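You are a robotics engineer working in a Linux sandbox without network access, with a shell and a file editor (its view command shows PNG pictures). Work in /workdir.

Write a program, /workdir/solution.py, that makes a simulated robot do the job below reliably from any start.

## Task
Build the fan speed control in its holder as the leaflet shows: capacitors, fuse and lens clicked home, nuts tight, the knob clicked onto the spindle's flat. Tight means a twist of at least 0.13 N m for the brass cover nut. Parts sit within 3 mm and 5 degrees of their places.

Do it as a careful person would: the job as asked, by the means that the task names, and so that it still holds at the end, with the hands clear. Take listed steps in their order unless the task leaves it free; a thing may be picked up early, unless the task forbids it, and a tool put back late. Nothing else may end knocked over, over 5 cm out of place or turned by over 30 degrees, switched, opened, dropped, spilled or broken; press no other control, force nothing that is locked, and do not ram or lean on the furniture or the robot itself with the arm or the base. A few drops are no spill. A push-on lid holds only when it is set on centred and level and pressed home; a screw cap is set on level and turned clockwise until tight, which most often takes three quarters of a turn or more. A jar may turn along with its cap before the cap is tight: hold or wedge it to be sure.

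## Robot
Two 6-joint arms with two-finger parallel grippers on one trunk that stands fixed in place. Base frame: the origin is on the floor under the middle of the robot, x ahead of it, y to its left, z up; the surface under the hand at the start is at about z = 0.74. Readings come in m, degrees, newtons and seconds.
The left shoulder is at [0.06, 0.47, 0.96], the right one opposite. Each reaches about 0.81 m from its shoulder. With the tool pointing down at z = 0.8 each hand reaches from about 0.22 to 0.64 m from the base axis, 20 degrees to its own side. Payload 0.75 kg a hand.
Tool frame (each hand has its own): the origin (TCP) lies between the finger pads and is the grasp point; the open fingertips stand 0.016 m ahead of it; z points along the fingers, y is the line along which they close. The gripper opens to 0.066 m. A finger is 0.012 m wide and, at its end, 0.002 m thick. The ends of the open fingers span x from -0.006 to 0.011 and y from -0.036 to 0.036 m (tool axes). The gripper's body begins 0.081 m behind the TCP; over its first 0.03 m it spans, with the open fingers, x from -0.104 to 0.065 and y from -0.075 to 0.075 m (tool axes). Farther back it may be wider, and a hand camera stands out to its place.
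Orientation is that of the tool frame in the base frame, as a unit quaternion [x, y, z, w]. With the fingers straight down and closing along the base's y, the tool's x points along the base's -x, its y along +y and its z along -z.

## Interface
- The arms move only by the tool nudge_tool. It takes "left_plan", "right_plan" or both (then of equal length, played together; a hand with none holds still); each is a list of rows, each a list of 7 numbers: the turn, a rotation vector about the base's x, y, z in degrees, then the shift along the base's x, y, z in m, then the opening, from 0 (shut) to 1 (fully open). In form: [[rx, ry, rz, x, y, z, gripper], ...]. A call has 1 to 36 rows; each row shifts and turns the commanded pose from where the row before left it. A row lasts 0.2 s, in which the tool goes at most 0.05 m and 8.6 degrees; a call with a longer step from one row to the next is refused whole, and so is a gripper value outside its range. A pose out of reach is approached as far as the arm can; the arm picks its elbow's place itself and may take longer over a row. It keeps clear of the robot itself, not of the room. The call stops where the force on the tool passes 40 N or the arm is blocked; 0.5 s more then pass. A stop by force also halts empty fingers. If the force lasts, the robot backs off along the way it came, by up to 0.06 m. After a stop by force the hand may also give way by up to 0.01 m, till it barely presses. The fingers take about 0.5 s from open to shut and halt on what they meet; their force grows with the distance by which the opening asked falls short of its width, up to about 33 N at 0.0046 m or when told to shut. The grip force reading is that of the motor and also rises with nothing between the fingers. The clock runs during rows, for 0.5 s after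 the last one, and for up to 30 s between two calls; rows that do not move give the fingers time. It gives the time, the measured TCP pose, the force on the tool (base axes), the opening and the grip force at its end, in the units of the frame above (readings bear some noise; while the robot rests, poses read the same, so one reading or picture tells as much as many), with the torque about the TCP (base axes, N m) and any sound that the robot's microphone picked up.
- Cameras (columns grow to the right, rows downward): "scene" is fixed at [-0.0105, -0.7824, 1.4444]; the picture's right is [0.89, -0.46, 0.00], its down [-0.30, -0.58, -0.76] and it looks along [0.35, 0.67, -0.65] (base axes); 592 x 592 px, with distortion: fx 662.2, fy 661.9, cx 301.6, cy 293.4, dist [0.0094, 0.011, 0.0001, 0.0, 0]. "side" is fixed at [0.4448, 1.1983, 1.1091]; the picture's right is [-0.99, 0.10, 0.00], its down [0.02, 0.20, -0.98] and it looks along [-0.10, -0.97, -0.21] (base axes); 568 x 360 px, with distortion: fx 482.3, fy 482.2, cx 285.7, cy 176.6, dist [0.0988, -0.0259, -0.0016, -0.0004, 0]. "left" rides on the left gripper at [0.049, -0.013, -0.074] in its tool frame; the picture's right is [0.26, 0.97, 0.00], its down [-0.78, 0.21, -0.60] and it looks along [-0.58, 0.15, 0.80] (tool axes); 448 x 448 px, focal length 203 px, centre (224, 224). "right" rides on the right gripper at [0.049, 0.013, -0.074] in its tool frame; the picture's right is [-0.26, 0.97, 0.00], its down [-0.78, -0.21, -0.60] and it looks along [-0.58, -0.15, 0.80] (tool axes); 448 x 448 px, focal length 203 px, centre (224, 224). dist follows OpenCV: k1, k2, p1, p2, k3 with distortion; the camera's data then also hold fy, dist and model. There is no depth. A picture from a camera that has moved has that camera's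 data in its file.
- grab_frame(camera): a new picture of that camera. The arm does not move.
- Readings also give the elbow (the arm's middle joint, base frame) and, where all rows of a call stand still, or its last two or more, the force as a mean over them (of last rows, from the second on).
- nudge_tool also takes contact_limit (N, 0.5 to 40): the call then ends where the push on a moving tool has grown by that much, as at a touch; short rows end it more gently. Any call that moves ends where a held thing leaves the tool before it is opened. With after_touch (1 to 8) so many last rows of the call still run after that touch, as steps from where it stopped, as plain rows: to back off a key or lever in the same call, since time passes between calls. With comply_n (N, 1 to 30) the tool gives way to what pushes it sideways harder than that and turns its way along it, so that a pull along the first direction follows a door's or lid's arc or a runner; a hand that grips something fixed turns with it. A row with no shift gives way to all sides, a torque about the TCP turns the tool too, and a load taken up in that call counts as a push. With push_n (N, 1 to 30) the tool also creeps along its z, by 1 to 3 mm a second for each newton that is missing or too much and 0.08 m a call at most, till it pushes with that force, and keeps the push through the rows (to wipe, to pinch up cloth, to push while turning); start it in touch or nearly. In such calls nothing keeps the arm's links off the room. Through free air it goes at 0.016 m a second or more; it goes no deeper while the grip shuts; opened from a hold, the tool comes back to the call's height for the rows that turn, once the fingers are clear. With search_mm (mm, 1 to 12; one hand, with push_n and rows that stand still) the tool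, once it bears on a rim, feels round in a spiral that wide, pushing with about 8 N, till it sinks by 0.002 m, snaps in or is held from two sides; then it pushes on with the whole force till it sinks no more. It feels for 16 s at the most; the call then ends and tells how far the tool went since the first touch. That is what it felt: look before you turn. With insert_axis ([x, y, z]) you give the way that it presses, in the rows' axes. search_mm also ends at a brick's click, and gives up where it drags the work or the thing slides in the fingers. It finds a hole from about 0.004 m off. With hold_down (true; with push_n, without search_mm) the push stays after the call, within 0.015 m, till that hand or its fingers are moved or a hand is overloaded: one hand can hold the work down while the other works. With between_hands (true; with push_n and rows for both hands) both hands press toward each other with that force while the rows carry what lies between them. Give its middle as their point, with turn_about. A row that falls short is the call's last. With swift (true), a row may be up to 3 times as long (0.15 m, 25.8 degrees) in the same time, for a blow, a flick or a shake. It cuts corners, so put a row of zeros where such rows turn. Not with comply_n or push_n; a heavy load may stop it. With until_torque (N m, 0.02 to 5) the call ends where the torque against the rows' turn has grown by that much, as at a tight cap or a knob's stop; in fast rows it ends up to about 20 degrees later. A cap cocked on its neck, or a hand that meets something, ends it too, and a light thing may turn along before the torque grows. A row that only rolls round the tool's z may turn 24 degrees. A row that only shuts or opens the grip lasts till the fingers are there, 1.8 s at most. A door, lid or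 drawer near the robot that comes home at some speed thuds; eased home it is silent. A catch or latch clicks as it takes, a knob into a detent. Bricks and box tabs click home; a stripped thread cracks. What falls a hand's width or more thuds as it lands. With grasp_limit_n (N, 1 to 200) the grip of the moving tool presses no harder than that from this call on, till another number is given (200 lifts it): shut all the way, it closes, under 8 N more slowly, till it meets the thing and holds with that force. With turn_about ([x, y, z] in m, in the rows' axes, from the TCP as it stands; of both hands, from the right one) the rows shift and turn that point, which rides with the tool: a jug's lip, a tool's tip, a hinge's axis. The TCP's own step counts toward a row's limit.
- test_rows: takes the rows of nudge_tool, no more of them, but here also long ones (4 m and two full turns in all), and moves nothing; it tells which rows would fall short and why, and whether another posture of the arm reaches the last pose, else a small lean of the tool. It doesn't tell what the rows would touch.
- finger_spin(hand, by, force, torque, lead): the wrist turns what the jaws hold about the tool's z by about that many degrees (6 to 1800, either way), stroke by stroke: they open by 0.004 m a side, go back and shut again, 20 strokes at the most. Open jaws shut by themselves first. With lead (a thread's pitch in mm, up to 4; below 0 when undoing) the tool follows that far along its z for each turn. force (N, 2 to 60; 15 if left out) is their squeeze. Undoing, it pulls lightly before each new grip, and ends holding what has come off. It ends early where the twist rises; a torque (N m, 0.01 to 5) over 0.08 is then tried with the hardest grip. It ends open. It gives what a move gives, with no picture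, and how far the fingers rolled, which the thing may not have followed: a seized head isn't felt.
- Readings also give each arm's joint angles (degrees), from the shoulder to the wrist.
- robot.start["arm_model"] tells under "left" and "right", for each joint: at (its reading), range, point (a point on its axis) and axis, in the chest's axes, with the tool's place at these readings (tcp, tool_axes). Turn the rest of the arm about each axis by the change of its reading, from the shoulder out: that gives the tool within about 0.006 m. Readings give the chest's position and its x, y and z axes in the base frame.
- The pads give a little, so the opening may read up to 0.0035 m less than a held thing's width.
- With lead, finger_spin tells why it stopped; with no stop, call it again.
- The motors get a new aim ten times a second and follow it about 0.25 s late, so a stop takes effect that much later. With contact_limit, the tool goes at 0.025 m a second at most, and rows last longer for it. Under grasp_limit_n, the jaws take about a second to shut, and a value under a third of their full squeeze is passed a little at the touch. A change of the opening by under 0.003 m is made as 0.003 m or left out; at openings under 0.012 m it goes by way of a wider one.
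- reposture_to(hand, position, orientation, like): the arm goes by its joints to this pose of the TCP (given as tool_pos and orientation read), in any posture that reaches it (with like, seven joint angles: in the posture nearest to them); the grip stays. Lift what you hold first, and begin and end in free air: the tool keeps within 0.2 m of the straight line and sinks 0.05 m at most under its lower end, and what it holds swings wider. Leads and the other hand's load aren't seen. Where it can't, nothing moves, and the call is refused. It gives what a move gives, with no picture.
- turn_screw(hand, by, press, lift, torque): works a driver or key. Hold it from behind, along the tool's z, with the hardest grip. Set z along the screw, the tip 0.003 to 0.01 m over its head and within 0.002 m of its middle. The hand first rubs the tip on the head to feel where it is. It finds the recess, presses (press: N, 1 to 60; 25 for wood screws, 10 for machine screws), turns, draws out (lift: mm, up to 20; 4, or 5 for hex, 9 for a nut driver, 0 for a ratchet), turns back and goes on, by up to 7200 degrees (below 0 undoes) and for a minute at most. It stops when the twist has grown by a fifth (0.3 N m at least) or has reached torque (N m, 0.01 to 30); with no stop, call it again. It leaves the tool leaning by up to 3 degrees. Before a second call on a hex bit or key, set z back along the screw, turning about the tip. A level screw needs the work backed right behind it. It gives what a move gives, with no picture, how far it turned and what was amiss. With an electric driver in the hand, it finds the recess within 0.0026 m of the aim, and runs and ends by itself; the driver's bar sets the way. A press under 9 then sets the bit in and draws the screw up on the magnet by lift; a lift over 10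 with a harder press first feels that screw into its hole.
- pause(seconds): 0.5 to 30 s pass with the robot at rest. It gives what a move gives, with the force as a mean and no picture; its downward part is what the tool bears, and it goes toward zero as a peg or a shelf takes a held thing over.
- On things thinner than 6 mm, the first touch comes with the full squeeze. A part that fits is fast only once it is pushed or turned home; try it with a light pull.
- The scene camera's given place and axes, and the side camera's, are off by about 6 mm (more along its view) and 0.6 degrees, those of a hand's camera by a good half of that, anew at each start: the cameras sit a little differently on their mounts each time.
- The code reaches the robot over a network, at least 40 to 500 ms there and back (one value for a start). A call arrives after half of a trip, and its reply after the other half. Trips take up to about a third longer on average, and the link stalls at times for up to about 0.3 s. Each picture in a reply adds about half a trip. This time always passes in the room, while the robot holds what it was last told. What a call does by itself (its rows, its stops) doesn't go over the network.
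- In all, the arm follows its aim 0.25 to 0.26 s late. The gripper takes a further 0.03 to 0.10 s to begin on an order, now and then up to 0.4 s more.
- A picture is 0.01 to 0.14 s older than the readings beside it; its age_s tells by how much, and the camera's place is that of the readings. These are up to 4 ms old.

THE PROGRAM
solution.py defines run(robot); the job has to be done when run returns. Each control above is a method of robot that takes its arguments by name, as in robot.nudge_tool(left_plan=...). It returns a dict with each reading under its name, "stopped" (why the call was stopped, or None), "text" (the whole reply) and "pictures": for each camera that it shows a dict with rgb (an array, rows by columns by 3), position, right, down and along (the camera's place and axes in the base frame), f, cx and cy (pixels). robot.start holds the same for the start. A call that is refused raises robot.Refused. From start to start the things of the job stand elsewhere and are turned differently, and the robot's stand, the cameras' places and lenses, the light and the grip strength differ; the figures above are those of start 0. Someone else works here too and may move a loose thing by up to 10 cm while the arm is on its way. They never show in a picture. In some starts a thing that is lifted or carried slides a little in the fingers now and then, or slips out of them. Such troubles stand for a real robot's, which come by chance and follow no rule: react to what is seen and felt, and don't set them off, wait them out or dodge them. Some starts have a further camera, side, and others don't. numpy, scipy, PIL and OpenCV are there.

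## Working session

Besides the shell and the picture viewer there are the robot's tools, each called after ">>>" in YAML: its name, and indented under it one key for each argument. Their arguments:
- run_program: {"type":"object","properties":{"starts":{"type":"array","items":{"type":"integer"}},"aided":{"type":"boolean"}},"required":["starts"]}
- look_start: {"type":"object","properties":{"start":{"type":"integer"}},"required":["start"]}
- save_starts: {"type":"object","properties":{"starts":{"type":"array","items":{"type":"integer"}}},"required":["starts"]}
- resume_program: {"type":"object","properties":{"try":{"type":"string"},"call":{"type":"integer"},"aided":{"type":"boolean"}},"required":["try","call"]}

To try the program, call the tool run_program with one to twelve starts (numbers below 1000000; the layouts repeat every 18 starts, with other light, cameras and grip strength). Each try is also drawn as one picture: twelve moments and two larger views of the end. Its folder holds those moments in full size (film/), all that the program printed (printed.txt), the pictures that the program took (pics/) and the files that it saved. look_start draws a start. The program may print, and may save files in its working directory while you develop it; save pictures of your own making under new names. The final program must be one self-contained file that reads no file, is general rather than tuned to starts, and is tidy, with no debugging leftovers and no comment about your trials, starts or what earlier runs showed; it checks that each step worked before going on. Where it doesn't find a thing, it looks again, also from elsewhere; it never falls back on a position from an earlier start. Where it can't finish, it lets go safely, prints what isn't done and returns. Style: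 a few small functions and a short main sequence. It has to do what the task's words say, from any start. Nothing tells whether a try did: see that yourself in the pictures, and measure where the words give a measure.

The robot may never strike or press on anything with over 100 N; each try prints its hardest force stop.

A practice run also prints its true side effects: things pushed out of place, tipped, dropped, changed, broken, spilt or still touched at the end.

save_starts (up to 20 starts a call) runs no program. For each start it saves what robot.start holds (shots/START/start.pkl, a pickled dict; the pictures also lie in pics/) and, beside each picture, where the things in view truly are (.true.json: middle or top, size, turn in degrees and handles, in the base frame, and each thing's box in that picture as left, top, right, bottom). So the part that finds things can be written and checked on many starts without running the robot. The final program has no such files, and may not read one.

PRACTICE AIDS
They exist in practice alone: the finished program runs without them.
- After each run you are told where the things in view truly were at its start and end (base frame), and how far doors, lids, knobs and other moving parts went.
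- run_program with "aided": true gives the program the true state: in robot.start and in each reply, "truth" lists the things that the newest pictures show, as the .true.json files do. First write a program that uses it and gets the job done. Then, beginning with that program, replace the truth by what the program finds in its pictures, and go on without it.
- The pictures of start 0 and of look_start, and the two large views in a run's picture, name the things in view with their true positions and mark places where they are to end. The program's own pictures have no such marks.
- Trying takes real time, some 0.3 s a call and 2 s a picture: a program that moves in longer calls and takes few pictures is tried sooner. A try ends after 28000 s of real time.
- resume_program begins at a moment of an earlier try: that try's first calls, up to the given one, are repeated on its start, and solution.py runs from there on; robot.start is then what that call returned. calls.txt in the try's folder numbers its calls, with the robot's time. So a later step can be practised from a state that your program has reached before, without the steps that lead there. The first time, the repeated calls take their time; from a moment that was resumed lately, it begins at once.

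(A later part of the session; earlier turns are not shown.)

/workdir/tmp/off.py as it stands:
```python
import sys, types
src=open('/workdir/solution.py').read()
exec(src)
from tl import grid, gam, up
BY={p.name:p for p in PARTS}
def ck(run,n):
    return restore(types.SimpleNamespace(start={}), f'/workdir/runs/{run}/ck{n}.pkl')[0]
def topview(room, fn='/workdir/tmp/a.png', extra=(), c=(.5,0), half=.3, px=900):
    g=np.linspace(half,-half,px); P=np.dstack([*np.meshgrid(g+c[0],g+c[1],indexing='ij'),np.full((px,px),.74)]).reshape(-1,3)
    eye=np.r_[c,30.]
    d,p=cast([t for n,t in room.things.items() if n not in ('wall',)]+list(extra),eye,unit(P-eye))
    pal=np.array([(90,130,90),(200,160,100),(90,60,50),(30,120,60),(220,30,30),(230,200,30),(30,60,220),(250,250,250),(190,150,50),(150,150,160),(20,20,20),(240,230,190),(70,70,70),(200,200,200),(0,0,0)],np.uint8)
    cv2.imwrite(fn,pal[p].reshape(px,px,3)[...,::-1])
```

```bash
cd /workdir && cat src/setup.py src/parts.py dev.py
```

```text
# ---------------------------------------------------------------- getting to know the hands and the table

CHART_STEP = 3 * MM
CHART = np.stack(np.meshgrid(np.arange(.12, .9, CHART_STEP), np.arange(-.75, .75, CHART_STEP), indexing='ij'), -1)


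def chart(views, paints, height):
    """Maps from above of how much the plane at this height looks like each paint, and of where it was seen."""
    points = np.dstack([CHART, np.full(CHART.shape[:2], height)])
    total = 0
    for view in views:
        pixels = view.project(points)
        layers = np.dstack([sample(view.likeness(paint), pixels) for paint in paints] + [np.ones(pixels.shape[:2])])
        weight = (.3 / np.linalg.norm(points - view.camera[:3, 3], axis=2)) ** 3 * view.inside(pixels)
        total = total + layers * (sample(view.unexplained(paints[0]), pixels) * weight)[..., None]
    return np.float32(total / np.maximum(total[..., -1:], .4))


def spot(views, shape, paints, height, yaws, where=1):
    """The level pose at which the shape's top view best matches the charts, and the share of it that does."""
    maps = chart(views, paints, height) * np.atleast_3d(where)
    half = int(np.linalg.norm((shape.high - shape.low)[:2]) / 2 / CHART_STEP) + 6
    grid = np.dstack([*np.mgrid[-half:half + 1, -half:half + 1] * CHART_STEP, np.full((2 * half + 1,) * 2, -50.)])
    middle = shift(shape.middle * [1, 1, 0])
    top = cast([(shape, inverse(middle))], 50 * Z, unit(grid.reshape(-1, 3)))[1].reshape(grid.shape[:2])
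    masks = np.float32([top == paint for paint in paints])
    stamps = np.dstack([mask - (cv2.dilate(mask, np.ones((9, 9))) - mask) * .7 for mask in masks])
    maps = np.pad(np.float32(maps[..., :-1] - .15 * maps[..., -1:]), ((half, half), (half, half), (0, 0)))
    best = (-np.inf,)
    for yaw in yaws:
        turned = cv2.warpAffine(stamps, cv2.getRotationMatrix2D((half, half), float(yaw), 1), top.shape)
        scores = cv2.matchTemplate(maps, turned, cv2.TM_CCORR)
        best = max(best, (scores.max(), yaw, np.unravel_index(scores.argmax(), scores.shape)))
    return shift(np.r_[CHART[best[2]], height]) @ turn(Z, best[1]) @ inverse(middle), best[0] / masks.sum()


def find_mount(arm, views):
    """Fit the camera's place on the hand to the fingers' edges in (view, opening) pairs."""
    tool, eye = arm.tool, (arm.tool @ arm.mount)[:3, :3]
    blades = []
    for view, width in views:
        view.camera, view.hiders = tool @ arm.mount, []
        blades.append(Shape([Solid(finger.solids[0].corners / MM + side * width / 2 / MM * Y, FINGER)
                             for finger, side in zip(FINGERS, (-1, 1))]))
    fits = [refine([view for view, _ in views], blades, shift(depth * MM * eye[:, 2]) @ tool, spread(8, .25),
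                   (16, 11, 7, 4, 3, 2, 1.5), tool) for depth in (-8, 0, 8)]
    best = max(fits, key=lambda fit: fit.share)
    arm.mount = inverse(best.pose) @ tool @ arm.mount
    return best.share


def sight_base(room, arm, base_spread, yaws):
    """Look at the base and, if it shows well, improve the arm's calibration with it."""
    view = arm.look()
    guess, match = spot([view], FIXTURE, (BROWN, BOARD, WOOD), BASE_Z, yaws)
    T, information, share, _ = refine([view], FIXTURE, guess, spread(15, 4), (12, 9, 6, 4, 3, 2, 1.5, 1.5))
    report('sight', arm.side, match, share, view=view, T=T)
    if match < .2 or share < .4:
        return False
    trust = np.linalg.inv(np.linalg.inv(information + spread(15, 4)) + np.linalg.inv(spread(.4, .15)))
    arm.sightings.append((arm.q, inverse(view.camera) @ T, trust))
    base = arm.recalibrate(room.pose_of('base') if 'base' in room.things else guess, base_spread)
    room.things['base'] = (FIXTURE, base)
    return True


def lookouts(arm, target, distance, headings, tilts, flips, row=-.45):
    """Tool poses from which the camera has the target at this distance, in the free part of its picture."""
    heading, tilt, flip = np.array(list(product(headings, tilts, flips)), float).T
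    return hand_pose(target, heading, tilt, flip) @ shift(-apply(arm.mount, distance * unit(np.array([0, row, 1]))))


def first_look(room, arm):
    """Find the base and the camera's place on the hand, from well above the table."""
    for x, y, tilt in ((.3, .02, 15), (.38, .02, 25), (.28, .15, 5), (.33, -.1, 20), (.4, .2, 20)):
        room.travel(arm, arm.joints(hand_pose([x, y * arm.sign, 1.], 0, tilt)))
        if not arm.sightings:
            views = []
            for width in (.03, FULL_WIDTH):
                arm.grip(width)
                views.append((arm.look(), arm.width))
            share = find_mount(arm, views)
            for view, _ in views: report('mount', arm.side, share, step_between(MOUNT0[arm.side], arm.mount) * 1e3, view=view, mount=MOUNT0[arm.side])
        if sight_base(room, arm, .05 if arm is room.arms[0] else 0, range(-180, 180, 6)):
            return
    raise Setback('the base is not to be seen')


def calibrate(room, arm):
    """Look at the base from postures that differ as much as they can."""
    base = room.pose_of('base')
    yaw = np.degrees(np.arctan2(base[1, 0], base[0, 0]))
    poses = np.concatenate([lookouts(arm, base[:3, 3], distance, range(-90, 91, 15), (10, 25, 40, 55), (0, 180), -.55)
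                            for distance in (.2, .25)])
    q = arm.joints(poses)
    q = q[(strain(q) < .6) & (poses[:, 2, 3] > .85)]
    q = q[room.clearance(arm, q, FULL_WIDTH) > 18 * MM]
    tour = [arm.q]
    for _ in range(8):
        gaps = np.linalg.norm((q[:, None] - tour) * [2, 1, 1, 1, 1.5, .4], axis=2).min(1)
        tour.append(q[gaps.argmax()])
    for goal in sorted(tour[1:], key=lambda q: abs(q[5] - arm.q[5])):
        room.travel(arm, goal)
        sight_base(room, arm, .05 if arm is room.arms[0] else 0, yaw + np.arange(-8, 9, 4))


def look_at(room, arm, target, distance, unlike=(), row=-.45, wish=-2 * Z):
    """A picture of the target, or None if it is out of reach. The line of sight differs from those of the unlike
    views, and is near the wish: the nearer, the longer that is."""
    poses = lookouts(arm, target, distance, range(-180, 180, 15), range(0, 56, 9), (0, 180), row)
    q = arm.joints(poses)
    sights = unit(target - (poses @ arm.mount)[:, :3, 3])
    cost = strain(q) - sights @ wish + np.abs(q - arm.q).max(1) / 250
    for view in unlike:
        cost += 3 * np.exp(-(np.linalg.norm(sights - unit(target - view.camera[:3, 3]), axis=1) / .45) ** 2)
    roomy = (q[k] for k in np.argsort(cost)[:60]
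             if np.isfinite(cost[k]) and room.clearance(arm, q[k], arm.opening, arm.load)[0] > 10 * MM)
    for goal in islice(roomy, 6):
        room.take_turn(arm)
        if room.route(arm, goal) is not None:
            room.travel(arm, goal)
            return arm.look()
    return None


def survey(room, arm):
    """Pictures of the arm's half of the table."""
    views = []
    for k, across in enumerate((.02, .17, .32, .47)):
        for ahead in (-.11, .05)[::(-1) ** k]:
            view = look_at(room, arm, room.pose_of('base')[:3, 3] + [ahead, across * arm.sign, 0], .22)
            views += [view] if view else []
    return views


def get_to_know(room):
    """Calibrate both arms on the base, and find the furniture and the parts."""
    views = []
    with room.careful():
        for arm in room.arms:
            room.take_turn(arm)
            first_look(room, arm)
            room.things['leaflet'] = (ANY_LEAFLET, room.pose_of('base') @ shift([.08, 0, TABLE_Z - BASE_Z]))
            calibrate(room, arm)
            report('calibration', arm.side, len(arm.sightings), arm.calibration * np.r_[[1] * 6, [1e3] * 6, [57] * 3], cal=arm.calibration, mount=arm.mount, base=room.pose_of('base'))
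            views += survey(room, arm)
    del room.things['leaflet']
    map_furniture(room, views)
    for part in sorted(PARTS, key=lambda part: -np.prod(np.sort(np.ptp(part.shape.solids[0].corners, axis=0))[1:])):
        for T in find_among(room, views, part, .2)[:1]:
            room.things[part.name] = (part.shape, T)
    for view in views: report('survey', view=view)
    return True


# ---------------------------------------------------------------- the parts, their places and ways to hold them

FINGERTIP = np.array([3.4, 0, 15.5]) * MM
UP, FLAT, DOWN = turn(X, [0, 90, 180])


def pinches(centre, axes, width, depths, cost=0., fitting=True):
    """Grasps that close along the axes round the centre, from all sides: (tool pose, width, cost, good for fitting)."""
    rows = []
    for axis, pitch, flip, depth in product(axes, np.arange(0, 360, 7.5), (0, 180), depths):
        across = np.cross(axis, Z) if abs(axis[2]) < .5 else X
        frame = pose(np.c_[across, axis, np.cross(across, axis)], np.multiply(centre, MM))
        tool = frame @ turn(Y, pitch) @ turn(Z, flip) @ shift(depth * MM * Z - FINGERTIP)
        rows.append((tool, width * MM, cost + .1 * (depths[-1] - depth), fitting))
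    return rows


def level_axes(angles):
    return [turn(Z, angle)[:3, 0] for angle in angles]


class Part:
    """place: its pose on the base. twins: how many turns about z look alike. entry: mm above its place at which it
    first meets the rest. slack: mm above its place at which it may be let go. clicks: whether it must click home.
    wiggle: degrees by which to feel for its key, for each mm of feeling sideways.
    stops: in which of its ways to rest it may be put down. lines: thin features that tell how it is turned.
    leeway: mm and degrees by which it may seem to be off its place when just set there."""

    def __init__(self, name, solids, place, twins, rests, grasps, entry, slack=2.5, clicks=False, wiggle=0, stops=(0,),
                 lines=(), leeway=(2.5, 4.5)):
        self.name, self.shape, self.place, self.clicks, self.leeway = name, Shape(solids), place, clicks, leeway
        self.entry, self.slack, self.wiggle, self.round = entry * MM, slack * MM, wiggle, twins > 2
        self.twins, self.rests, self.all_grasps = turn(Z, np.arange(twins) * 360 / twins), rests, grasps
        self.paint, self.stops, self.lines = solids[0].paint, [rests[k] for k in stops], np.array(lines) * MM
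        if self.round and len(solids) == 1:
            self.twins = np.r_[self.twins, self.twins @ shift(2 * self.shape.middle) @ DOWN]
        self.pointed = len(lines) == 1
        self.look_alikes = turn(Z, np.arange(0, 360, 15)) if self.pointed else self.twins

    @cached_property
    def grasps(self):
        """Tool poses, widths, costs and fitness for fitting of the grasps in which only the pads touch the part."""
        tools, widths, costs, fitting = (np.array(column) for column in zip(*self.all_grasps))
        gap = np.concatenate([self.hand_gaps(tools[k:k + 96], widths[k:k + 96]) for k in range(0, len(tools), 96)]) / MM
        free = gap > 1.5
        return tools[free], widths[free], (costs + 1.2 * (2.8 - gap).clip(0))[free], fitting[free]

    def hand_gaps(self, tools, widths):
        """How near the hand comes to the part in each grasp, with its fingers opened a little."""
        points = apply(inverse(tools), np.r_[self.shape.skin_points, self.shape.corners])
        gaps = [HAND_BODY.distance(points).min(1) - 2.5 * MM]
        for finger, side in zip(FINGERS, (-1, 1)):
            opened = side * (widths[:, None, None] / 2 + 3 * MM) * Y
            gaps += [finger.distance(points - opened, 3 * MM).min(1),
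                     self.shape.distance(apply(tools, finger.corners + opened), 3 * MM).min(1)]
        return np.min(gaps, 0)

    def resting(self, rest, position):
        """Its pose when it rests in this way with its middle above the position."""
        centred = rest @ shift(-self.shape.middle)
        return shift(position - apply(centred, self.shape.corners)[:, 2].min() * Z) @ centred


def at(x, y, z, yaw=0):
    return shift(np.array([x, y, z]) * MM) @ turn(Z, yaw)


def plug_body(paint, width, depth, height, span):
    return [block((-width / 2, width / 2), (-depth / 2, depth / 2), (0, height), paint)] + [
        lathe([(.95, 0), (.95, -5), (.5, -6)], STEEL, (x, 0), 8) for x in (-span / 2, span / 2)]


def pin_lines(span):
    return [((x, 0, -1.8), (x, 0, -5.2)) for x in (-span / 2, span / 2)]


def capacitor(colour, paint, width, depth, height, span, x):
    low, high, depths = (0, 0, 7.5), (0, 0, height - 6), (0, 2)
    grasps = pinches(low, [X], width, depths) + pinches(high, [X], width, depths, .7)
    grasps += pinches(low, [Y], depth, (0, 2, 4.5), -.3) + pinches(high, [Y], depth, (0, 2, 4.5))
    grasps += sum((pinches((off, 0, height / 2), [Z], height, depths, .7, False) for off in (-4, -2, 0, 2, 4)), [])
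    return Part(f'{colour} capacitor', plug_body(paint, width, depth, height, span), at(x, 42, 7, 90), 2,
                [FLAT, turn(Y, 90), DOWN], grasps, 6, clicks=True, wiggle=.4, stops=(0, 1), lines=pin_lines(span))


def fuse():
    solids = plug_body(WHITE, 33.7, 12.4, 8.8, 22) + [block((-12.8, 12.8), (-3.8, 3.8), (8.8, 20.9), WHITE)]
    grasps = pinches((0, 0, 5), [X], 33.7, (0, 2)) + pinches((0, 0, 15.5), [X], 25.6, (0, 2), .8)
    grasps += pinches((0, 0, 15.5), [Y], 7.6, (0, 2, 4))
    grasps += sum((pinches((off, 0, 10), [Z], 20.9, (0, 2), .7 + abs(off) / 10, False) for off in (-6, -3, 0, 3, 6)), [])
    return Part('fuse', solids, at(0, 71, 7), 2, [FLAT, turn(Y, 90), DOWN], grasps, 6, clicks=True, wiggle=.4, lines=pin_lines(22))


def disc():
    top = (8.3, 8.43)
    solids = [rod(28.1, (0, 8.4), WHITE, sides=40), rod(6.5, top, BARE), rod(2.4, top, BARE, (-19, 0), 12)]
    solids += [rod(3.64, (8.3, 8.7), BRASS, 19 * axis[:2], 16) for axis in level_axes(range(-80, 81, 40))]
    return Part('contact disc', solids, at(0, -38, 0), 1, [UP], pinches((0, 0, 5), level_axes(range(0, 180, 10)), 56.2, (0, 2)), 10, wiggle=2)


def spindle():
    solids = [rod(7.9, (8.7, 15.9), BLACK), rod(2.9, (0, 8.7), STEEL, sides=16), rod(2.9, (15.9, 58.5), STEEL, sides=16),
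              block((7.4, 22.5), (-3.1, 3.1), (10, 11), BRASS)]
    axes = level_axes(range(0, 180, 15))
    return Part('spindle', solids, at(0, -38, 1.3), 1, [UP] + [turn(X, 96) @ turn(Z, roll) for roll in (-10, 190)],
                pinches((0, 0, 28), axes, 5.8, (2, 7)), 8.7, stops=(1, 2), leeway=(2.5, 7))


def spindle_top():
    """The end of the spindle that has the flat, and stands out of the cover."""
    arc = [3 * axis[:2] for axis in level_axes(np.linspace(-113.6, 113.6, 13))]
    return Part('spindle', [Solid([(*point, z) for point in arc for z in (46.8, 58.5)], STEEL, .6)], at(0, -38, 1.3), 1, [UP],
                pinches((0, 0, 54), level_axes(range(70, 111, 10)), 6, (4,)), 0)


def spring():
    return Part('spring', [rod(5.65, (0, 15.3), COIL)], at(0, -38, 17.2), 24, [UP, FLAT],
                pinches((0, 0, 8.5), [X], 12.6, (2, 4.5)) + pinches((0, 0, 7.8), [Z], 15.6, (2, 4.5), .5, False), 42.6, 20,
                leeway=(3.5, 15))


def cover():
    solids = [block((-55, 55), (-85, 85), (0, 37.8), CREAM, 3), rod(26.8, (37.8, 45.8), CREAM, (0, -38), 40),
              rod(3.3, (45.7, 45.83), BARE, (0, -38), 16),
              lathe([(4.1, 37.8), (4.1, 44.3), (2.8, 46.3)], CREAM, (16, 52), 16)]
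    solids += [rod(2.8, (37.7, 37.83), BARE, (x, 8), 16) for x in (-44, 44)]
    grasps = sum((pinches((0, -38, height), level_axes([90 + off]), 53.6, [1], abs(off) / 30 + (height - 41) / 4)
                  for off in range(-30, 31, 10) for height in (41.5, 42.5, 43.5, 44.5)), [])
    return Part('cover', solids, at(0, 0, 0), 1, [UP], grasps, 24)


def nut(name, x):
    solids = [lathe([(8, 11.6), (8.8, 12.6), (8.8, 23), (8, 24)], BRASS), rod(5.45, (0, 11.6), BRASS),
              rod(2.8, (-.03, .1), BARE, sides=12)]
    grasps = pinches((0, 0, 18), [X], 17.6, (2, 4.5, 7)) + pinches((0, 0, 12), [Z], 24, (2, 4.5), .5, False)
    return Part(name, solids, at(x, 8, 37.8), 24, [FLAT, DOWN, UP], grasps, 12.7, 9.5)


def lens():
    solids = [lathe([(7.9, 0), (7.9, 10.1), (5.1, 13.7)], RED), rod(4, (-.03, .1), BARE, sides=12)]
    return Part('lens', solids, at(16, 52, 37.8), 24, [UP, FLAT, DOWN],
                pinches((0, 0, 6.5), [X], 15.8, (0, 2, 4.5)), 8.5, clicks=True)


def knob():
    solids = [lathe([(15.7, 0), (15.7, 15), (13.7, 17.7)], BLACK, sides=32), block((3, 13.7), (-1.3, 1.3), (17.6, 17.9), WHITE)]
    grasps = pinches((0, 0, 8), level_axes(range(0, 180, 10)), 31.4, (2, 5))
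    return Part('knob', solids, at(0, -38, 47), 1, [UP], grasps, 13, clicks=True, lines=[((4.5, 0, 17.9), (12, 0, 17.9))])


PLUGS = [capacitor('blue', BLUE, 33.6, 13.5, 23.7, 24, 28.5), capacitor('yellow', YELLOW, 29.8, 11.4, 20.9, 20, 0),
         capacitor('red', RED, 25.7, 10.4, 17.7, 16, -28.5), fuse()]
NUTS = [nut('near nut', -44), nut('far nut', 44)]
SPINDLE_TOP, KNOB = spindle_top(), knob()
PARTS = [*PLUGS, disc(), spindle(), spring(), cover(), *NUTS, lens(), KNOB]


import pickle, time, traceback, re, os
np.set_printoptions(suppress=True, linewidth=200, precision=2)
LOG = []
QUIET = {'sight', 'survey', 'close', 'mount'}
NV = [0]
def _vd(view):
    if not hasattr(view, 'file'):
        NV[0] += 1; view.file = os.path.abspath('v%d.png' % NV[0]); cv2.imwrite(view.file, view.picture['rgb'], [cv2.IMWRITE_PNG_COMPRESSION, 1])
    return dict(pic={k: v for k, v in view.picture.items() if k != 'rgb'}, file=view.file, camera=view.camera, colour=view.table_colour, hand=view.hand, truth=view.truth)
class Abort(Exception): pass
COUNT = {}
def report(*words, view=None, views=None, part=None, **data):
    if words[0] not in QUIET: print('%5.0f' % CLOCK[0], *[round(float(w), 2) if isinstance(w, (float, np.floating)) else w for w in words], flush=True)
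    if words[0] in ('SETBACK', 'carry', 'aside'):
        key = (words[0], len(ROOM[0].fitted)); COUNT[key] = COUNT.get(key, 0) + 1
        if COUNT[key] > (9 if words[0] == 'carry' else 5) or CLOCK[0] > 6000: raise Abort(key)
    if view is not None or data or views or words[0] == 'SETBACK':
        entry = dict(kind='report', new=1, tag=words[0], words=words, t=CLOCK[0], **data)
        if view is not None: entry.update(_vd(view))
        if views: entry.update(views=[_vd(v) for v in views])
        if ROOM: entry.update(things={n: T for n, (s, T) in ROOM[0].things.items()})
        if part: entry.update(part=part.name)
        LOG.append(entry)
CLOCK, TRUTH, ROOM, REPLY = [0.], [None], [], [None]
MOUNT0 = {}
_View_init, _look, _read, _Arm_init, _Room_init = View.__init__, Arm.look, Arm.read, Arm.__init__, Room.__init__
def _vi(self, picture, *a):
    _View_init(self, picture, *a); self.picture = picture
View.__init__ = _vi
def _ri(self, robot):
    _Room_init(self, robot); ROOM[:] = [self]
Room.__init__ = _ri
_KEYS = set()
class _Spy:
    def __init__(s, robot): s._r = robot
    def __getattr__(s, n):
        f = getattr(s._r, n)
        if not callable(f) or isinstance(f, type): return f
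        def g(**k):
            r = f(**k); NCALL[0] += 1; CLOCK[0] = r.get('clock', CLOCK[0]) or CLOCK[0]; TRUTH[0] = r.get('truth') or TRUTH[0]; REPLY[0] = r
            for key in set(r) - _KEYS:
                if len(_KEYS) > 15 and not re.search('mean force|joints allow|taken|heard', key): print('   new key', key, str(r[key])[:200] if key not in ('truth', 'pictures') else '')
            _KEYS.update(r)
            heard = [l for l in r['text'].split('\n') if re.search('sound|heard|click|thud|crack', l.lower())]
            if heard: print('%5.0f' % CLOCK[0], 'SOUND', heard)
            if r.get('stopped'): print('%5.0f' % CLOCK[0], 'STOPPED', r['stopped'])
            return r
        return g
def _ai(self, robot, side):
    _Arm_init(self, _Spy(robot), side); MOUNT0[side] = self.mount; TRUTH[0] = robot.start.get('truth')
Arm.__init__ = _ai
def _lk(self):
    v = _look(self); v.hand = dict(side=self.side, tool=self.tool, width=self.width, q=self.q); v.truth = TRUTH[0]; return v
Arm.look = _lk
def _rd(self, reply):
    _read(self, reply)
    if hasattr(self, 'mount'): LOG.append(dict(kind='move', h=self.side, q=self.q, aim=self.aim, T=self.tool, F=self.force, M=self.torque, w=self.width, t=CLOCK[0]))
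Arm.read = _rd
_command = Arm.command
def _cm(self, aims, **o):
    _command(self, aims, **o); LOG[-1].update(aim=self.aim, sent=True, load=self.load is not None)
Arm.command = _cm
def dump(): pickle.dump(LOG, open('log.pkl', 'wb'))
def truth(name, tr=None):
    tr = tr or TRUTH[0] or []; tr = tr['things'] if isinstance(tr, dict) else tr
    return [t for t in tr if name in t['name']]
def describe(T):
    z = T[:3, 2]; return 'h%.0f t%.0f %s' % (np.degrees(np.arctan2(z[1], z[0])), np.degrees(np.arccos(-z[2])), 'top' if T[2, 0] > 0 else 'low')
def mmdeg(step): return step * np.repeat([1e3, 57.3], 3)

NCALL = [0]
def checkpoint(room, *tag):
    shapes = {n: s.corners for n, (s, T) in room.things.items() if n == 'table'}
    arms = [{k: v for k, v in vars(a).items() if k not in ('robot', 'load')} for a in room.arms]
    loads = [a.load and ([p.name for p in PARTS if p.shape is a.load[0]][0], a.load[1]) for a in room.arms]
    extra = {k: v for k, v in vars(room).items() if k not in ('arms', 'things')}
    pickle.dump(dict(n=NCALL[0], clock=CLOCK[0], poses={n: T for n, (s, T) in room.things.items()}, shapes=shapes, arms=arms, loads=loads, extra=extra, tag=tag), open(f'ck{NCALL[0]}.pkl', 'wb'))
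    print('%5.0f' % CLOCK[0], 'CK', NCALL[0], *tag, flush=True)
def restore(robot, path):
    d = pickle.load(open(path, 'rb')); room = Room.__new__(Room); ROOM[:] = [room]
    shapes = dict(base=FIXTURE, tray=TRAY, leaflet=LEAFLET, wall=WALL, stand=STAND, table=Shape([Solid(d['shapes']['table'] / MM, TABLE, 999)]), **{p.name: p.shape for p in PARTS})
    room.things = {n: (shapes[n], T) for n, T in d['poses'].items()}; room.screwed = set(); room.failed_grasps = {p.name: [] for p in PARTS}; vars(room).update(d['extra']); room.arms = []; room.screwed = room.screwed if isinstance(room.screwed, dict) else {n: 2300 for n in room.screwed}
    for state, load in zip(d['arms'], d['loads']):
        a = Arm.__new__(Arm); vars(a).update(state); a.robot = _Spy(robot); a.load = load and (shapes[load[0]], load[1]); room.arms.append(a)
    NCALL[0], CLOCK[0] = d['n'], d['clock']
    return room, d['tag']
def resumed(robot):
    """The checkpoint that fits the clock of a resumed try."""
    import glob
    clock = robot.start.get('clock') or 0
    if clock < 1: return None
    for path in sorted(glob.glob('/workdir/runs/*/ck*.pkl'), reverse=True):
        d = pickle.load(open(path, 'rb'))
        if abs(d['clock'] - clock) < 1.5 and d['shapes'] and all(np.abs(np.abs(np.array(robot.start[a['side'] + '_joint angles'])[[0, 1, 3, 4, 5, 6]]) - np.abs(a['q'])).max() < 1.5 for a in d['arms']):
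            print('resumed', path); return restore(robot, path)
    raise SystemExit('no checkpoint at %s' % clock)
TN={'blue capacitor':'blue film','yellow capacitor':'yellow film','red capacitor':'red film','contact disc':'disc','cover':'cream','near nut':'nut','far nut':'nut'}
def truth_of(part, T):
    t = min(truth(TN.get(part.name, part.name)), key=lambda t: np.linalg.norm(t['centre'] - T[:3, 3]), default=None)
    return t and (t['centre'], t['yaw'], t['tilt'])
_run, _Room = run, Room
def run(robot):
    global Room, get_to_know
    t0 = time.time(); got = resumed(robot)
    if got: Room, get_to_know = (lambda robot: got[0]), (lambda room: True)
    try: _run(robot)
    except Abort as a: print('ABORT', a)
    except Exception: traceback.print_exc(file=__import__('sys').stdout)
    finally:
        dump(); print('real', time.time() - t0, 'cpu', time.process_time())
    print(' ' * 2500)
```

```bash
cd /workdir && (timeout 900 ./py tmp/t3.py 032_start66 032_start67 028_start45 > tmp/t3b.out 2>&1 &) ; cat w; for s in 60 66; do echo == $s; grep -n "SETBACK\|CK" runs/032_start$s/printed.txt | cut -c1-120; done
```

```text
#!/bin/bash
awk -v a=${2:-0} -v b=${3:-99999} '$1+0>=a && $1+0<=b' /workdir/runs/$1/printed.txt | grep -v -E "stroke|assembly" | cut -c1-${4:-170} | sed 's/  */ /g'
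== 60
15:  180 CK 79 known
55:  386 CK 139 done blue capacitor
105:  676 CK 220 done yellow capacitor
126:  752 CK 249 done red capacitor
205: 1020 SETBACK the fuse does not go home
206: 1020 CK 352 setback
246: 1216 CK 418 done fuse
272: 1313 CK 454 done contact disc
298: 1390 CK 487 done spindle
328: 1486 CK 524 done spring
371: 1649 CK 586 done cover
398: 1731 CK 620 on near nut
435: 2016 CK 707 down near nut
466: 2136 CK 768 done near nut
492: 2220 CK 801 on far nut
533: 2549 CK 894 down far nut
561: 2660 CK 960 done far nut
583: 2746 CK 989 done lens
624: 2916 CK 1052 done knob
== 66
15:  187 CK 85 known
45:  378 CK 137 done blue capacitor
82:  568 CK 194 done yellow capacitor
113:  687 CK 233 done red capacitor
171:  998 CK 333 done fuse
258: 1416 SETBACK the contact disc does not go home
259: 1416 CK 460 setback
289: 1520 CK 500 done contact disc
368: 1864 SETBACK the spindle does not sit right
369: 1864 CK 606 setback
396: 1956 CK 640 done spindle
427: 2073 CK 678 done spring
470: 2248 CK 740 done cover
500: 2356 CK 778 on near nut
541: 2715 CK 874 down near nut
585: 2897 CK 956 done near nut
610: 2993 CK 989 on far nut
684: 3519 CK 1164 down far nut
714: 3671 CK 1240 done far nut
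736: 3766 CK 1271 done lens
770: 3906 CK 1319 done knob
```

```bash
cd /workdir && grep -n "twist\|sweep" runs/032_start67/printed.txt | cut -c1-200
```

```text
359: 1631 sweep right 105 h95 t35 low h-5 t35 low 39.83
409: 2014 sweep right 50 h70 t30 low h25 t30 low 50.7
417: 2045 twist 28.2 [ 0.08  0.08  0.01 -0.03] 0.03 [ 4.52  0.14 -0.59] [ 6.2   3.09 -0.99] [ -7.9 -10.1   1.6]
422: 2068 twist 28.2 [ 0.06  0.08  0.02 -0.02] 0.0 [ 4.27 -0.08 -0.65] [ 5.8   2.23 -1.18] [-6.9 -9.6  2.1]
426: 2089 twist 13.9 [0.32 0.23 0.14 0.11] 0.16 [ 3.97 -0.27 -0.41] [ 5.11  1.06 -1.02] [-7.1 -8.1  0.8]
434: 2123 twist 13.9 [0.11 0.12 0.18 0.14] 0.1 [ 5.14  0.67 -0.84] [ 5.79  0.32 -1.55] [-8.5 -9.2  2.4]
438: 2144 twist 14.5 [0.19 0.14 0.27 0.21] 0.17 [ 3.78 -0.14 -0.65] [ 4.22  0.07 -0.79] [-7.6 -9.4  0.9]
442: 2165 twist 13.8 [0.36 0.27 0.21 0.22] 0.23 [ 3.58 -0.03 -0.19] [ 6.1   1.1  -1.88] [-4.5 -6.1 -1.1]
443:The near nut takes a twist of 0.20 N m.
472: 2260 sweep right 35 h55 t40 low h25 t40 low 36.35
629: 3041 sweep right 25 h50 t40 low h30 t40 low 29.39
634: 3061 twist 28.4 [-0.02  0.06  0.07  0.08] 0.05 [ 3.22 -0.5  -0.97] [ 5.16 -2.54 -0.14] [-11.3 -11.8   1.5]
639: 3083 twist 28.4 [0.04 0.02 0.03 0.07] -0.01 [ 2.51  0.49 -0.95] [ 3.27 -1.02 -1.38] [-10.6 -10.4   2.1]
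643: 3102 twist 13.4 [0.17 0.29 0.29 0.32] 0.23 [ 4.1  -0.43 -2.13] [ 5.11  0.47 -3.08] [-8.2 -9.4  1.1]
647: 3121 twist 13.8 [0.11 0.04 0.1  0.04] 0.03 [ 3.92 -0.89 -1.85] [ 4.62  0.12 -2.46] [-11.2 -11.1   3.5]
651: 3141 twist 13.9 [0.11 0.16 0.14 0.12] 0.09 [ 3.21 -0.39 -1.42] [ 3.12  0.61 -1.6 ] [-11.2 -11.3   1.6]
656: 3164 twist 13.9 [0.13 0.15 0.12 0.12] 0.09 [ 4.13 -0.55 -1.86] [ 4.12  0.2  -2.07] [-12.9 -11.8   2.4]
660: 3183 twist 13.8 [0.14 0.12 0.11 0.15] 0.09 [ 3.58 -0.45 -1.55] [ 3.62  0.34 -1.8 ] [-12.7 -12.6   4.9]
665: 3206 twist 14.1 [0.16 0.12 0.18 0.14] 0.11 [ 3.16 -0.86 -1.64] [ 3.51 -0.16 -1.88] [-12.4 -13.1   2.6]
669: 3226 twist 13.9 [0.14 0.14 0.14 0.15] 0.1 [ 3.22 -0.31 -1.51] [ 3.43  0.37 -2.09] [-12.3 -13.1   4.3]
673: 3246 twist 13.9 [0.15 0.15 0.15 0.17] 0.11 [ 3.35 -0.56 -1.3 ] [ 3.87 -0.28 -1.99] [-10.9 -12.1   4. ]
676: 3262 twist 13.8 [0.13 0.22 0.22 0.17] 0.14 [ 3.45 -0.17 -1.63] [ 3.72  0.65 -2.24] [-11.8 -13.1   4.1]
680: 3282 twist 13.9 [0.11 0.21 0.23 0.23] 0.15 [ 3.16 -0.72 -1.68] [ 3.59  0.35 -1.89] [-10.8 -11.5   2. ]
681:The far nut takes a twist of 0.15 N m.
```

```bash
cd /workdir && ./w 032_start60 752 1216 150
```

```text
 752 CK 249 done red capacitor
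 773 inspect fuse 3 0.69 0.73
 773 neighbour tray 0.65 944.31 [ 0.29 -0.25 0.06 -0. -0.01 0.01]
 773 neighbour spindle 0.61 385.96 [ 0.16 -0.24 -0.02 -0. -0. -0.17]
 773 carry fuse right 33.7 h19 t8 low h-90 t8 low False
 786 approach fuse 0.75 [-0.28 0.2 0.02 -0. -0.01 -0.19]
 795 gripped 32.9 33.7
 797 load fuse 1 [0.52 0.53 0.56] [-0.13 -0.03 -0.07 0.13 0. 0.08]
 816 put [ 0.29 -0.14 0.24 0.23 0.08 0.35]
 833 inspect fuse 3 0.62 0.71
 833 carry fuse left 25.6 h-88 t53 low h-89 t38 top True
 847 approach fuse 0.38 [-0.43 0.08 0.04 -0.01 -0. 0.59]
 856 gripped 25.0 25.6
 859 load fuse 1 [0.26 0.48 0.55] [ 1.99 0.09 1.05 -0.06 0. 0.07]
 871 load fuse 0 [0.57 0.62 0.67] [ 0. 0. 0. 0. -0. 0.]
 879 load fuse 0 [0.48 0.49 0.67] [ 0. 0. 0. -0. -0. 0.]
 885 peck [0. 0.] [ 0.5 -1. 7.48 -0.5 -0.2 -0.13] [-4.7 6.2 8. ]
 887 press 8 6.96 [ 0.4 1.4 12.3]
 889 press 15 2.39 [-0.9 1.8 18.1]
 891 press 19 2.39 [-2.8 2.7 21.2]
 893 press 23 2.39 [-2.2 3.4 25. ]
 895 press 27 2.27 [-0.7 2.5 27.3]
 902 peck [-0. 0.] [-0.08 -0.36 2.15 -0.03 0.06 0.11] [-2.5 2.7 5.5]
 904 lowered 7.5 2.18 [ 1.4 -0.2 6. ]
 906 lowered 8.5 2.2 [-3.6 3.9 8.5]
 909 press 8 2.1 [-3.7 5.1 15.3]
 911 press 15 2.19 [-0.9 3.1 18.6]
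 913 press 19 2.21 [-4.8 4.8 22.3]
 915 press 23 2.12 [ 1.6 0.8 26.8]
 917 press 27 2.07 [ 0.8 1.9 29.7]
 924 peck [ 0. -0.] [ 0.01 0.73 2. 0.26 0.12 -0.01] [-2.5 3.3 5.1]
 926 lowered 7.5 2.01 [-0.3 1.7 6.3]
 928 lowered 8.5 2.01 [-1. 3.5 6.8]
 931 press 8 2.01 [ 0.5 3.3 15.3]
 933 press 15 2.17 [-5.3 4.7 18.6]
 935 press 19 2.07 [ 2.8 0.4 24.1]
 937 press 23 2.24 [-1. 3.4 26.6]
 939 press 27 2.26 [ 0. 1.6 30.5]
 944 load fuse 0 [0.55 0.63 0.68] [-0. 0. -0. 0. -0. -0.]
 952 load fuse 0 [0.57 0.56 0.64] [-0. 0. -0. -0. -0. 0.]
 958 peck [0. 0.] [-0.06 0.39 2.19 0.07 -0.03 0.19] [ 1.8 -1. 4.9]
 960 lowered 7.5 2.11 [-0.6 -0.3 6. ]
 962 lowered 8.5 2.12 [-1. 2.3 7.4]
 964 press 8 2.1 [-5.2 4.1 13.9]
 966 press 15 2.08 [-7. 6.1 19.2]
 968 press 19 2.15 [ 1.8 -0.6 25.2]
 970 press 23 2.13 [-0.6 2.3 27.7]
 972 press 27 2.04 [-0.5 1.4 30.8]
 980 peck [-0. 0.] [ 1.29 1.29 2.05 0.19 -0.01 0.2 ] [-3.6 4.1 4.9]
 982 lowered 7.5 1.96 [-1.4 2.2 7. ]
 984 lowered 8.5 1.99 [-1.9 2.7 7.1]
 986 press 8 1.98 [-5.5 4.8 13.8]
 988 press 15 1.96 [-4.1 3.2 19.1]
 990 press 19 1.96 [ 1.5 1.1 23.5]
 992 press 23 2.0 [ 3.8 -1.9 24.5]
 994 press 27 1.76 [-3.4 4.3 29.8]
 1002 peck [ 0. -0.] [1.14 1.6 1.39 0.06 0.02 0.27] [0.2 0.8 4.6]
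 1004 lowered 7.5 1.4 [-4.6 5. 6.7]
 1006 lowered 8.5 1.39 [-5.6 4.7 6.3]
 1008 press 8 1.38 [-3.4 4.1 12.7]
 1010 press 15 1.39 [-5.3 5.6 20.4]
 1012 press 19 1.39 [-2.3 3.1 22.5]
 1014 press 23 1.41 [-0.6 2.5 26.5]
 1016 press 27 1.43 [-2.8 3.1 30. ]
 1020 SETBACK the fuse does not go home
 1020 CK 352 setback
 1040 put [-1.43 -1.2 -0.7 -0.24 0.1 -0.04]
 1061 inspect fuse 3 0.7 0.37
 1061 neighbour contact disc 0.77 539.13 [-0.25 0.48 -0.05 0. -0. -0.51]
 1061 carry fuse left 33.7 h57 t9 top h75 t0 low False
 1073 approach fuse 0.77 [ 0.01 -0.22 -0.03 -0. 0. -0.01]
 1086 gripped 32.9 33.7
 1088 load fuse 1 [0.58 0.66 0.71] [0.45 0.08 0.24 0.01 0. 0.12]
 1112 put [ 0.69 0.63 0.55 0.13 -0.07 -0.17]
 1128 inspect fuse 3 0.72 0.54
 1128 neighbour contact disc 0.8 522.78 [-0.14 0.02 -0.01 0. -0. 0.09]
 1128 carry fuse left 25.6 h-105 t53 low h-89 t38 top True
 1144 approach fuse 0.69 [ 0.61 0.88 -0.32 -0.01 0.01 0.4 ]
 1154 gripped 24.8 25.6
 1156 load fuse 1 [0.54 0.55 0.6 ] [ 0.11 -0.01 0.06 -0.11 -0. 0.18]
 1169 load fuse 0 [0.55 0.63 0.66] [ 0. -0. 0. -0. -0. 0.]
 1177 load fuse 0 [0.57 0.64 0.67] [ 0. 0. 0. -0. 0. 0.]
 1183 peck [0. 0.] [-0.65 -0.32 5.86 -0.78 0.22 -0.37] [-6.4 6.9 7.5]
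 1185 press 8 5.59 [-2.9 2.5 12.4]
 1187 press 15 5.54 [-0.9 1.8 19.8]
 1194 peck [-0. 0.] [-0.48 -0.59 5.85 -0.88 0.18 0.07] [-2. 1.5 8. ]
 1196 press 8 5.46 [-3.3 3.4 12.3]
 1198 press 15 5.27 [-0.4 1.9 19.7]
 1206 peck [ 0. -0.] [-0.6 -0.74 5.71 -0.74 0.22 0.15] [-5.9 5.9 7.8]
 1208 press 8 5.12 [-2.3 3.3 12.7]
 1210 press 15 4.99 [-0.6 0.8 18.2]
 1212 SOUND ['heard: snap']
 1216 CK 418 done fuse
```

```bash
cd /workdir && ./w 032_start66 998 1960 150
```

```text
 998 CK 333 done fuse
 1011 inspect contact disc 3 0.83 1.16
 1011 neighbour cover 0.69 686.48 [-0.55 1.41 0.17 -0. 0. 0.12]
 1011 off contact disc 307.74 -19.31 89.4
 1011 carry contact disc left 56.2 h-137 t7 top h-95 t8 top False
 1032 approach contact disc 0.87 [-0.53 0.02 -0.31 0. 0. -0.01]
 1053 gripped 52.6 56.2
 1055 load contact disc 1 [0.71 0.8 0.83] [ 0.3 0.03 0.15 0.14 0. -0.42]
 1068 put [ 0.17 -1.8 3.42 -0.57 -0.01 -0.48]
 1085 inspect contact disc 3 0.78 1.04
 1085 off contact disc 197.55 -19.32 45.14
 1085 carry contact disc right 56.2 h24 t30 top h70 t30 top True
 1102 approach contact disc 0.87 [-1.4 -1.4 -0.47 -0.01 0.02 -0.3 ]
 1116 gripped 54.6 56.2
 1119 load contact disc 1 [0.74 0.81 0.84] [ 0.28 -0.01 0.15 -0.36 -0. -0.21]
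 1140 load contact disc 1 [0.07 0.38 0.2 ] [ 6.97 -0.34 3.68 -0.54 -0. -0.07]
 1153 load contact disc 0 [0.38 0.39 0.47] [-0. 0. 0. -0. -0. 0.]
 1159 peck [0. 0.] [ 0.91 0.04 9.83 0.47 -0.34 0.17] [-1.3 -1. 6.8]
 1161 press 5 9.76 [-3.3 -1.5 8.1]
 1169 peck [-0. 0.] [ 0.7 -0.04 9.63 0.61 -0. -0.33] [4.2 1.7 8.1]
 1171 press 5 9.7 [-5.7 -2.4 8.9]
 1179 peck [ 0. -0.] [ 0.43 -0.07 9.88 0.42 -0.09 0.11] [-2.5 -1. 6.4]
 1181 press 5 9.8 [-5.9 -1.9 9.2]
 1189 peck [0.37 0.48] [ 0.62 -0.27 9.65 0.93 0.41 -0.93] [-0.6 -0.5 5.9]
 1191 press 5 9.73 [-3.7 -2.5 8.5]
 1199 peck [-0.73 -0.13] [ 0.29 -0.44 9.7 0.67 0.14 -0.12] [4.7 1. 6. ]
 1201 press 5 9.74 [-2.4 -1.2 7.1]
 1209 peck [ 0.74 -0.47] [ 0.61 -0.31 9.91 0.31 -0.68 1.17] [3.7 1.9 6.8]
 1211 press 5 9.95 [-3.2 -1. 7.9]
 1219 peck [-0.26 0.98] [ 0.25 0.14 9.72 0.16 0.35 -1.01] [-0.8 -0.8 5.3]
 1221 press 5 9.61 [-3.7 -3. 8.4]
 1229 peck [-0.53 -1.02] [-0.1 -0.38 10.11 -0.4 -0.02 -0.16] [-1.8 -0.8 3.5]
 1231 press 5 10.03 [0.1 0.8 7.2]
 1239 peck [1.21 0.44] [ 0.35 0.28 10.23 -0.24 -1.16 1.67] [-4.2 -1.8 6.3]
 1241 press 5 10.21 [-5.5 -3.4 9.4]
 1249 peck [-1.32 0.55] [-0.25 -0.57 9.58 -0.39 0.59 -1.92] [-0.1 -0.5 4.9]
 1251 press 5 9.49 [ 1. -0.2 6. ]
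 1259 peck [ 0.66 -1.42] [ 2.43 -2.57 12.66 -0.17 -0.45 -0.33] [-3.1 -0.5 5.4]
 1264 peck [0.51 1.62] [ 0.53 -0.55 10.36 0. -1.45 2.42] [-1.3 -0.6 4.9]
 1267 press 5 10.22 [-1.7 -0.3 9.3]
 1273 load contact disc 0 [0.43 0.45 0.48] [ 0. -0. 0. 0. -0. -0.]
 1285 load contact disc 0 [0.43 0.45 0.48] [ 0. -0. 0. 0. -0. -0.]
 1291 peck [0. 0.] [0.36 0.17 9.4 0.68 0.12 0.03] [1.9 0.3 6.9]
 1294 press 5 9.28 [ 0.8 -0.8 10.9]
 1301 peck [-0. 0.] [ 0.29 0.3 9.39 0.63 0.1 -0.04] [-5. -3.3 6.6]
 1304 press 5 9.31 [-3.7 -3.1 9.1]
 1311 peck [ 0. -0.] [-0.33 -0.54 9.52 0.42 0.24 0.06] [-7.4 -3.6 6.3]
 1314 press 5 9.38 [-2.5 -1.5 9.6]
 1321 peck [0.37 0.48] [ 0.89 2.19 12.99 1.19 0.13 -0.55] [-6.1 -3.2 8.2]
 1327 peck [-0.79 -0.14] [-0.21 -0.66 9.51 0.39 0.31 -0.22] [-3.5 -0.8 4.5]
 1329 press 5 9.43 [3.4 1.2 7.3]
 1337 peck [ 0.84 -0.54] [-0.26 -0.63 9.88 0.17 -0.77 1.3 ] [-0.3 0.6 4.4]
 1339 press 5 9.78 [-1.6 -0.9 8.1]
 1347 peck [-0.31 1.16] [ 0. -0.17 9.4 0.32 0.84 -1.79] [-3.5 -1.1 6. ]
 1349 press 5 9.26 [-0.7 -1.7 8.7]
 1357 peck [-0.65 -1.24] [ 1.96 -4.35 12.27 0.08 0.06 -0.08] [-6.6 -2.6 7.3]
 1362 peck [1.5 0.55] [ 4.83 -0.39 12.76 0.55 -1.74 2.37] [-6.9 -2.8 5.6]
 1368 peck [-1.66 0.69] [-4.29 2.64 13.13 0.43 1.58 -1.86] [-1.2 -2.1 7.5]
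 1373 peck [ 0.85 -1.81] [ 0.8 -4.17 11.84 0.01 0.28 -0.69] [-1.5 -0.4 6.8]
 1379 peck [0.66 2.1 ] [ 3.13 1.53 12.61 0.76 -1.94 3.25] [-5.3 -1.9 4.2]
 1381 press 5 12.62 [-6.5 -2.4 6.6]
 1389 peck [-2.08 -1.2 ] [-3.28 -1.25 12.8 0.05 1.99 -2.82] [-3. -2.3 5.9]
 1391 press 5 12.64 [1.7 0. 9.9]
 1399 peck [ 2.54 -0.56] [ 3.48 -1.39 12.09 0.41 -0.48 -0.32] [-5. -2. 4.6]
 1401 press 5 12.01 [-8.9 -4.5 7.1]
 1409 peck [-1.61 2.29] [ 0.84 1.9 13.21 0.66 -1.93 4.32] [0.4 1.4 1.5]
 1411 press 5 9.91 [-3.5 -1.4 3.5]
 1416 SETBACK the contact disc does not go home
 1416 CK 460 setback
 1432 put [ 1.21 2.27 2.52 0.96 -0.03 0.46]
 1447 inspect contact disc 3 0.79 1.0
 1447 neighbour tray 0.61 769.94 [-0.18 -0.02 0.07 -0. 0. -0.12]
 1447 off contact disc 166.15 -18.57 33.75
 1447 carry contact disc right 56.2 h72 t15 low h40 t15 low True
 1457 approach contact disc 0.78 [ 0.04 -0.56 -0.14 0. 0.02 -0.31]
 1475 gripped 54.6 56.2
 1477 load contact disc 1 [0.73 0.74 0.76] [ 0.1 0.05 0.05 -0.24 0. -0.14]
 1482 load contact disc 0 [0.81 0.83 0.83] [ 0.01 0. 0. -0. -0. 0. ]
 1490 load contact disc 0 [0.82 0.84 0.84] [ 0.01 0. 0. 0. -0. 0. ]
 1497 peck [0. 0.] [-1.58 -0.5 2.53 -0.41 0.33 -0.21] [-2.1 -2. 1.4]
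 1499 lowered 7.5 0.78 [6.1 4.3 3.4]
 1501 lowered 10.0 0.78 [4.3 2.2 5.9]
 1504 lowered 12.5 0.8 [ 0.1 -1.8 7.7]
 1506 press 5 0.91 [ 3.8 1.8 10.7]
 1520 placed contact disc [0.79 0.79 0.79] [-0.62 -0.12 1.88 -0.7 0.3 -0.08] None
 1520 off contact disc 0.6 1.88 0.77
 1520 CK 500 done contact disc
 1538 inspect spindle 3 0.65 0.65
 1538 neighbour tray 0.57 846.08 [ 1. 0.69 -0.02 0. 0. -0.22]
 1538 off spindle 399.35 -20.31 121.61
 1538 carry spindle right 5.8 h-61 t29 top h60 t30 top True
 1553 approach spindle 0.76 [ 0.33 -0.1 0.04 -0.02 0.01 0.14]
 1567 gripped 4.5 5.8
 1569 load spindle 1 [0.77 0.77 0.8 ] [-0.07 0.02 -0.04 -0.04 -0. 0.06]
 1586 load spindle 1 [0.3 0.52 0.52] [-3.04 0.01 -1.6 -0.06 -0. 0.09]
 1598 load spindle 0 [0.4 0.47 0.5 ] [ 0. -0. 0. 0. 0. -0.]
 1605 peck [0. 0.] [ 1.25 2.58 9.87 0.01 -0.26 0.06] [-2.5 -1.8 6.1]
 1610 peck [-0. 0.] [ 0.59 1.04 10.16 -0.37 -0.22 -0.03] [-0.5 -0.6 5.7]
 1612 press 5 10.07 [-2.8 -3.1 9.3]
 1620 peck [ 0. -0.] [ 0.46 1.24 10.15 -0.58 -0.24 0.06] [1.7 0.8 5.6]
 1626 peck [0.37 0.48] [ 0.35 0.48 10.16 -0.48 -0.19 -0.1 ] [-1. -1. 7.5]
 1628 press 5 10.06 [1.7 1.4 8.8]
 1636 peck [-0.73 -0.13] [-0.79 -1.61 9.18 -1.07 0.17 0.14] [-1. -0.6 4.4]
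 1638 press 5 8.26 [ 3.1 -0.1 9.3]
 1646 peck [ 0.74 -0.47] [ 1.14 -0.76 9.86 -0.96 -0.25 -0.1 ] [-6.8 -4.5 5.5]
 1648 press 5 9.78 [-5.4 -2.4 9.3]
 1656 peck [-0.26 0.98] [-0.26 1.58 9.93 -0.49 -0.08 0.24] [1.2 0.7 6.3]
 1658 press 5 9.95 [-5.4 -1.8 9.1]
 1666 peck [-0.53 -1.02] [-0.44 -0.8 9.91 -0.83 0.14 0.02] [-2.7 -1.5 6. ]
 1668 press 5 9.91 [-2.5 -2.1 8.7]
 1676 peck [1.21 0.44] [ 1.42 -0.85 9.99 -0.74 -0.32 -0.24] [ 1.9 -0.2 5.5]
 1678 press 5 10.0 [-4.3 -2.4 8.7]
 1686 peck [-1.32 0.55] [-0.73 0.46 9.88 -0.51 0.16 0.16] [ 1.1 -0.3 6.4]
 1688 press 5 9.82 [1.1 0.3 7.4]
 1696 peck [ 0.66 -1.42] [-0.66 -1.81 8.89 -1.28 0.13 -0.04] [-2.6 -2.1 4.8]
 1698 lowered 7.5 8.5 [-0.5 -0.9 8.6]
 1700 press 5 8.19 [-0.2 -0.8 11.4]
 1708 peck [0.51 1.62] [ 1.14 0.31 9.87 -0.12 -0.16 -0.39] [ 0.3 -1.3 5. ]
 1710 press 5 9.86 [-5.7 -2.3 8.1]
 1716 load spindle 0 [0.35 0.4 0.41] [-0. 0. -0. -0. -0. 0.]
 1726 load spindle 1 [0.29 0.45 0.44] [-0.45 0.09 -0.24 -0.07 -0. 0.02]
 1732 peck [0. 0.] [ 2.26 1.69 9.8 0.96 -0.83 -0.17] [-3.4 -2.6 6.4]
 1737 peck [-0. 0.] [ 1.27 0.93 9.94 0.56 -0.67 0.1 ] [-3.1 -2.4 6.6]
 1743 peck [ 0. -0.] [ 0.09 0.67 10.03 0.45 -0.33 -0.02] [-5.2 -3.3 6. ]
 1745 press 5 9.99 [-3.9 -2.4 8.5]
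 1753 peck [0.37 0.48] [ 0.52 2.29 10.25 0.63 -0.56 0.08] [-0.7 -0.7 6.4]
 1758 peck [-0.79 -0.14] [-1.01 0.22 10.07 0.02 -0.15 0.16] [ 0.7 -1.1 6.3]
 1761 press 5 10.04 [0.7 0. 8.1]
 1768 peck [ 0.84 -0.54] [-0.39 0.16 10.09 -0.19 -0.39 0.37] [-5.5 -3.6 5. ]
 1771 press 5 9.9 [-2.7 -1.2 8. ]
 1778 peck [-0.31 1.16] [-1.96 1.14 9.76 0.21 -0.02 0.21] [-6.5 -3.5 6.3]
 1780 press 5 9.99 [-6.4 -3.5 8.5]
 1788 peck [-0.65 -1.24] [-0.03 -0.82 9.93 -0.27 -0.36 -0.09] [-4.1 -2.8 5.5]
 1790 press 5 9.91 [-2. -0.3 7. ]
 1798 peck [1.5 0.55] [ 2.77 -0.47 10.19 0.02 -0.63 -0.54] [0.2 0.1 4.2]
 1800 press 5 10.18 [ 0. -0.4 8.9]
 1808 peck [-1.66 0.69] [-0.97 -0.12 10.02 -0.05 0.12 0.34] [-0.9 -0.4 6.9]
 1810 press 5 10.02 [1.5 0.7 7.9]
 1818 peck [ 0.85 -1.81] [-0.3 -2.93 8.66 -0.66 0.08 -0.01] [-5. -3.1 6.3]
 1820 lowered 7.5 8.33 [-5.7 -3. 8.7]
 1823 press 5 8.43 [-5.4 -3.8 10.8]
 1830 peck [0.66 2.1 ] [ 0.53 -1.49 9.27 -0.18 -0.07 -0.16] [-3.8 -2.5 7.2]
 1833 press 5 9.01 [-5.6 -3.2 7.6]
 1841 peck [-2.08 -1.2 ] [-0.87 -2.34 7.94 -0.45 0.1 -0.11] [-1.4 0.2 3.2]
 1843 lowered 7.5 3.28 [-0.2 -1.1 3.4]
 1845 lowered 10.0 0.93 [-4.6 -1.8 3.2]
 1848 lowered 11.2 0.83 [ 0.3 -0.6 4.3]
 1850 press 5 0.86 [-2.7 -1.7 4.7]
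 1864 placed spindle [0.65 0.65 0.65 0.6 0.66 0.56 0.55] [ 0.23 0.3 1.12 0.01 0.2 -12.87] None
 1864 off spindle 1.34 1.09 12.87
 1864 SETBACK the spindle does not sit right
 1864 CK 606 setback
 1883 inspect spindle 3 0.59 0.21
 1883 off spindle 1.46 0.31 13.11
 1883 carry spindle right 5.8 h-13 t29 top h-0 t30 top True
 1892 approach spindle 0.65 [-0.3 0.18 -0.06 -0.01 -0.02 -0.83]
 1910 gripped 4.5 5.8
 1912 load spindle 1 [0.42 0.77 0.77] [ 0.82 -0.35 0.43 0.25 0. -0.09]
 1915 load spindle 0 [0.72 0.72 0.74] [-0. 0. 0. -0. -0. 0.]
 1928 load spindle 0 [0.75 0.76 0.77] [-0. 0. -0. -0. -0. 0.]
 1934 peck [0. 0.] [ 0.03 0.46 4.97 0.3 -0.31 0.16] [-1.3 -1. 2.5]
 1936 lowered 7.5 2.34 [-4.3 -4.3 3.3]
 1938 lowered 10.0 1.34 [-0.4 -0.9 5. ]
 1940 lowered 11.2 1.32 [-1.4 -1.7 5.4]
 1943 press 5 1.24 [-0.3 -0.1 8.9]
 1956 placed spindle [0.58 0.58 0.36 0.46 0.58 0.58 0.5 ] [ 0.48 0.56 0.17 0.07 1.13 -0.22] None
 1956 off spindle 1.17 0.02 1.16
 1956 CK 640 done spindle
```

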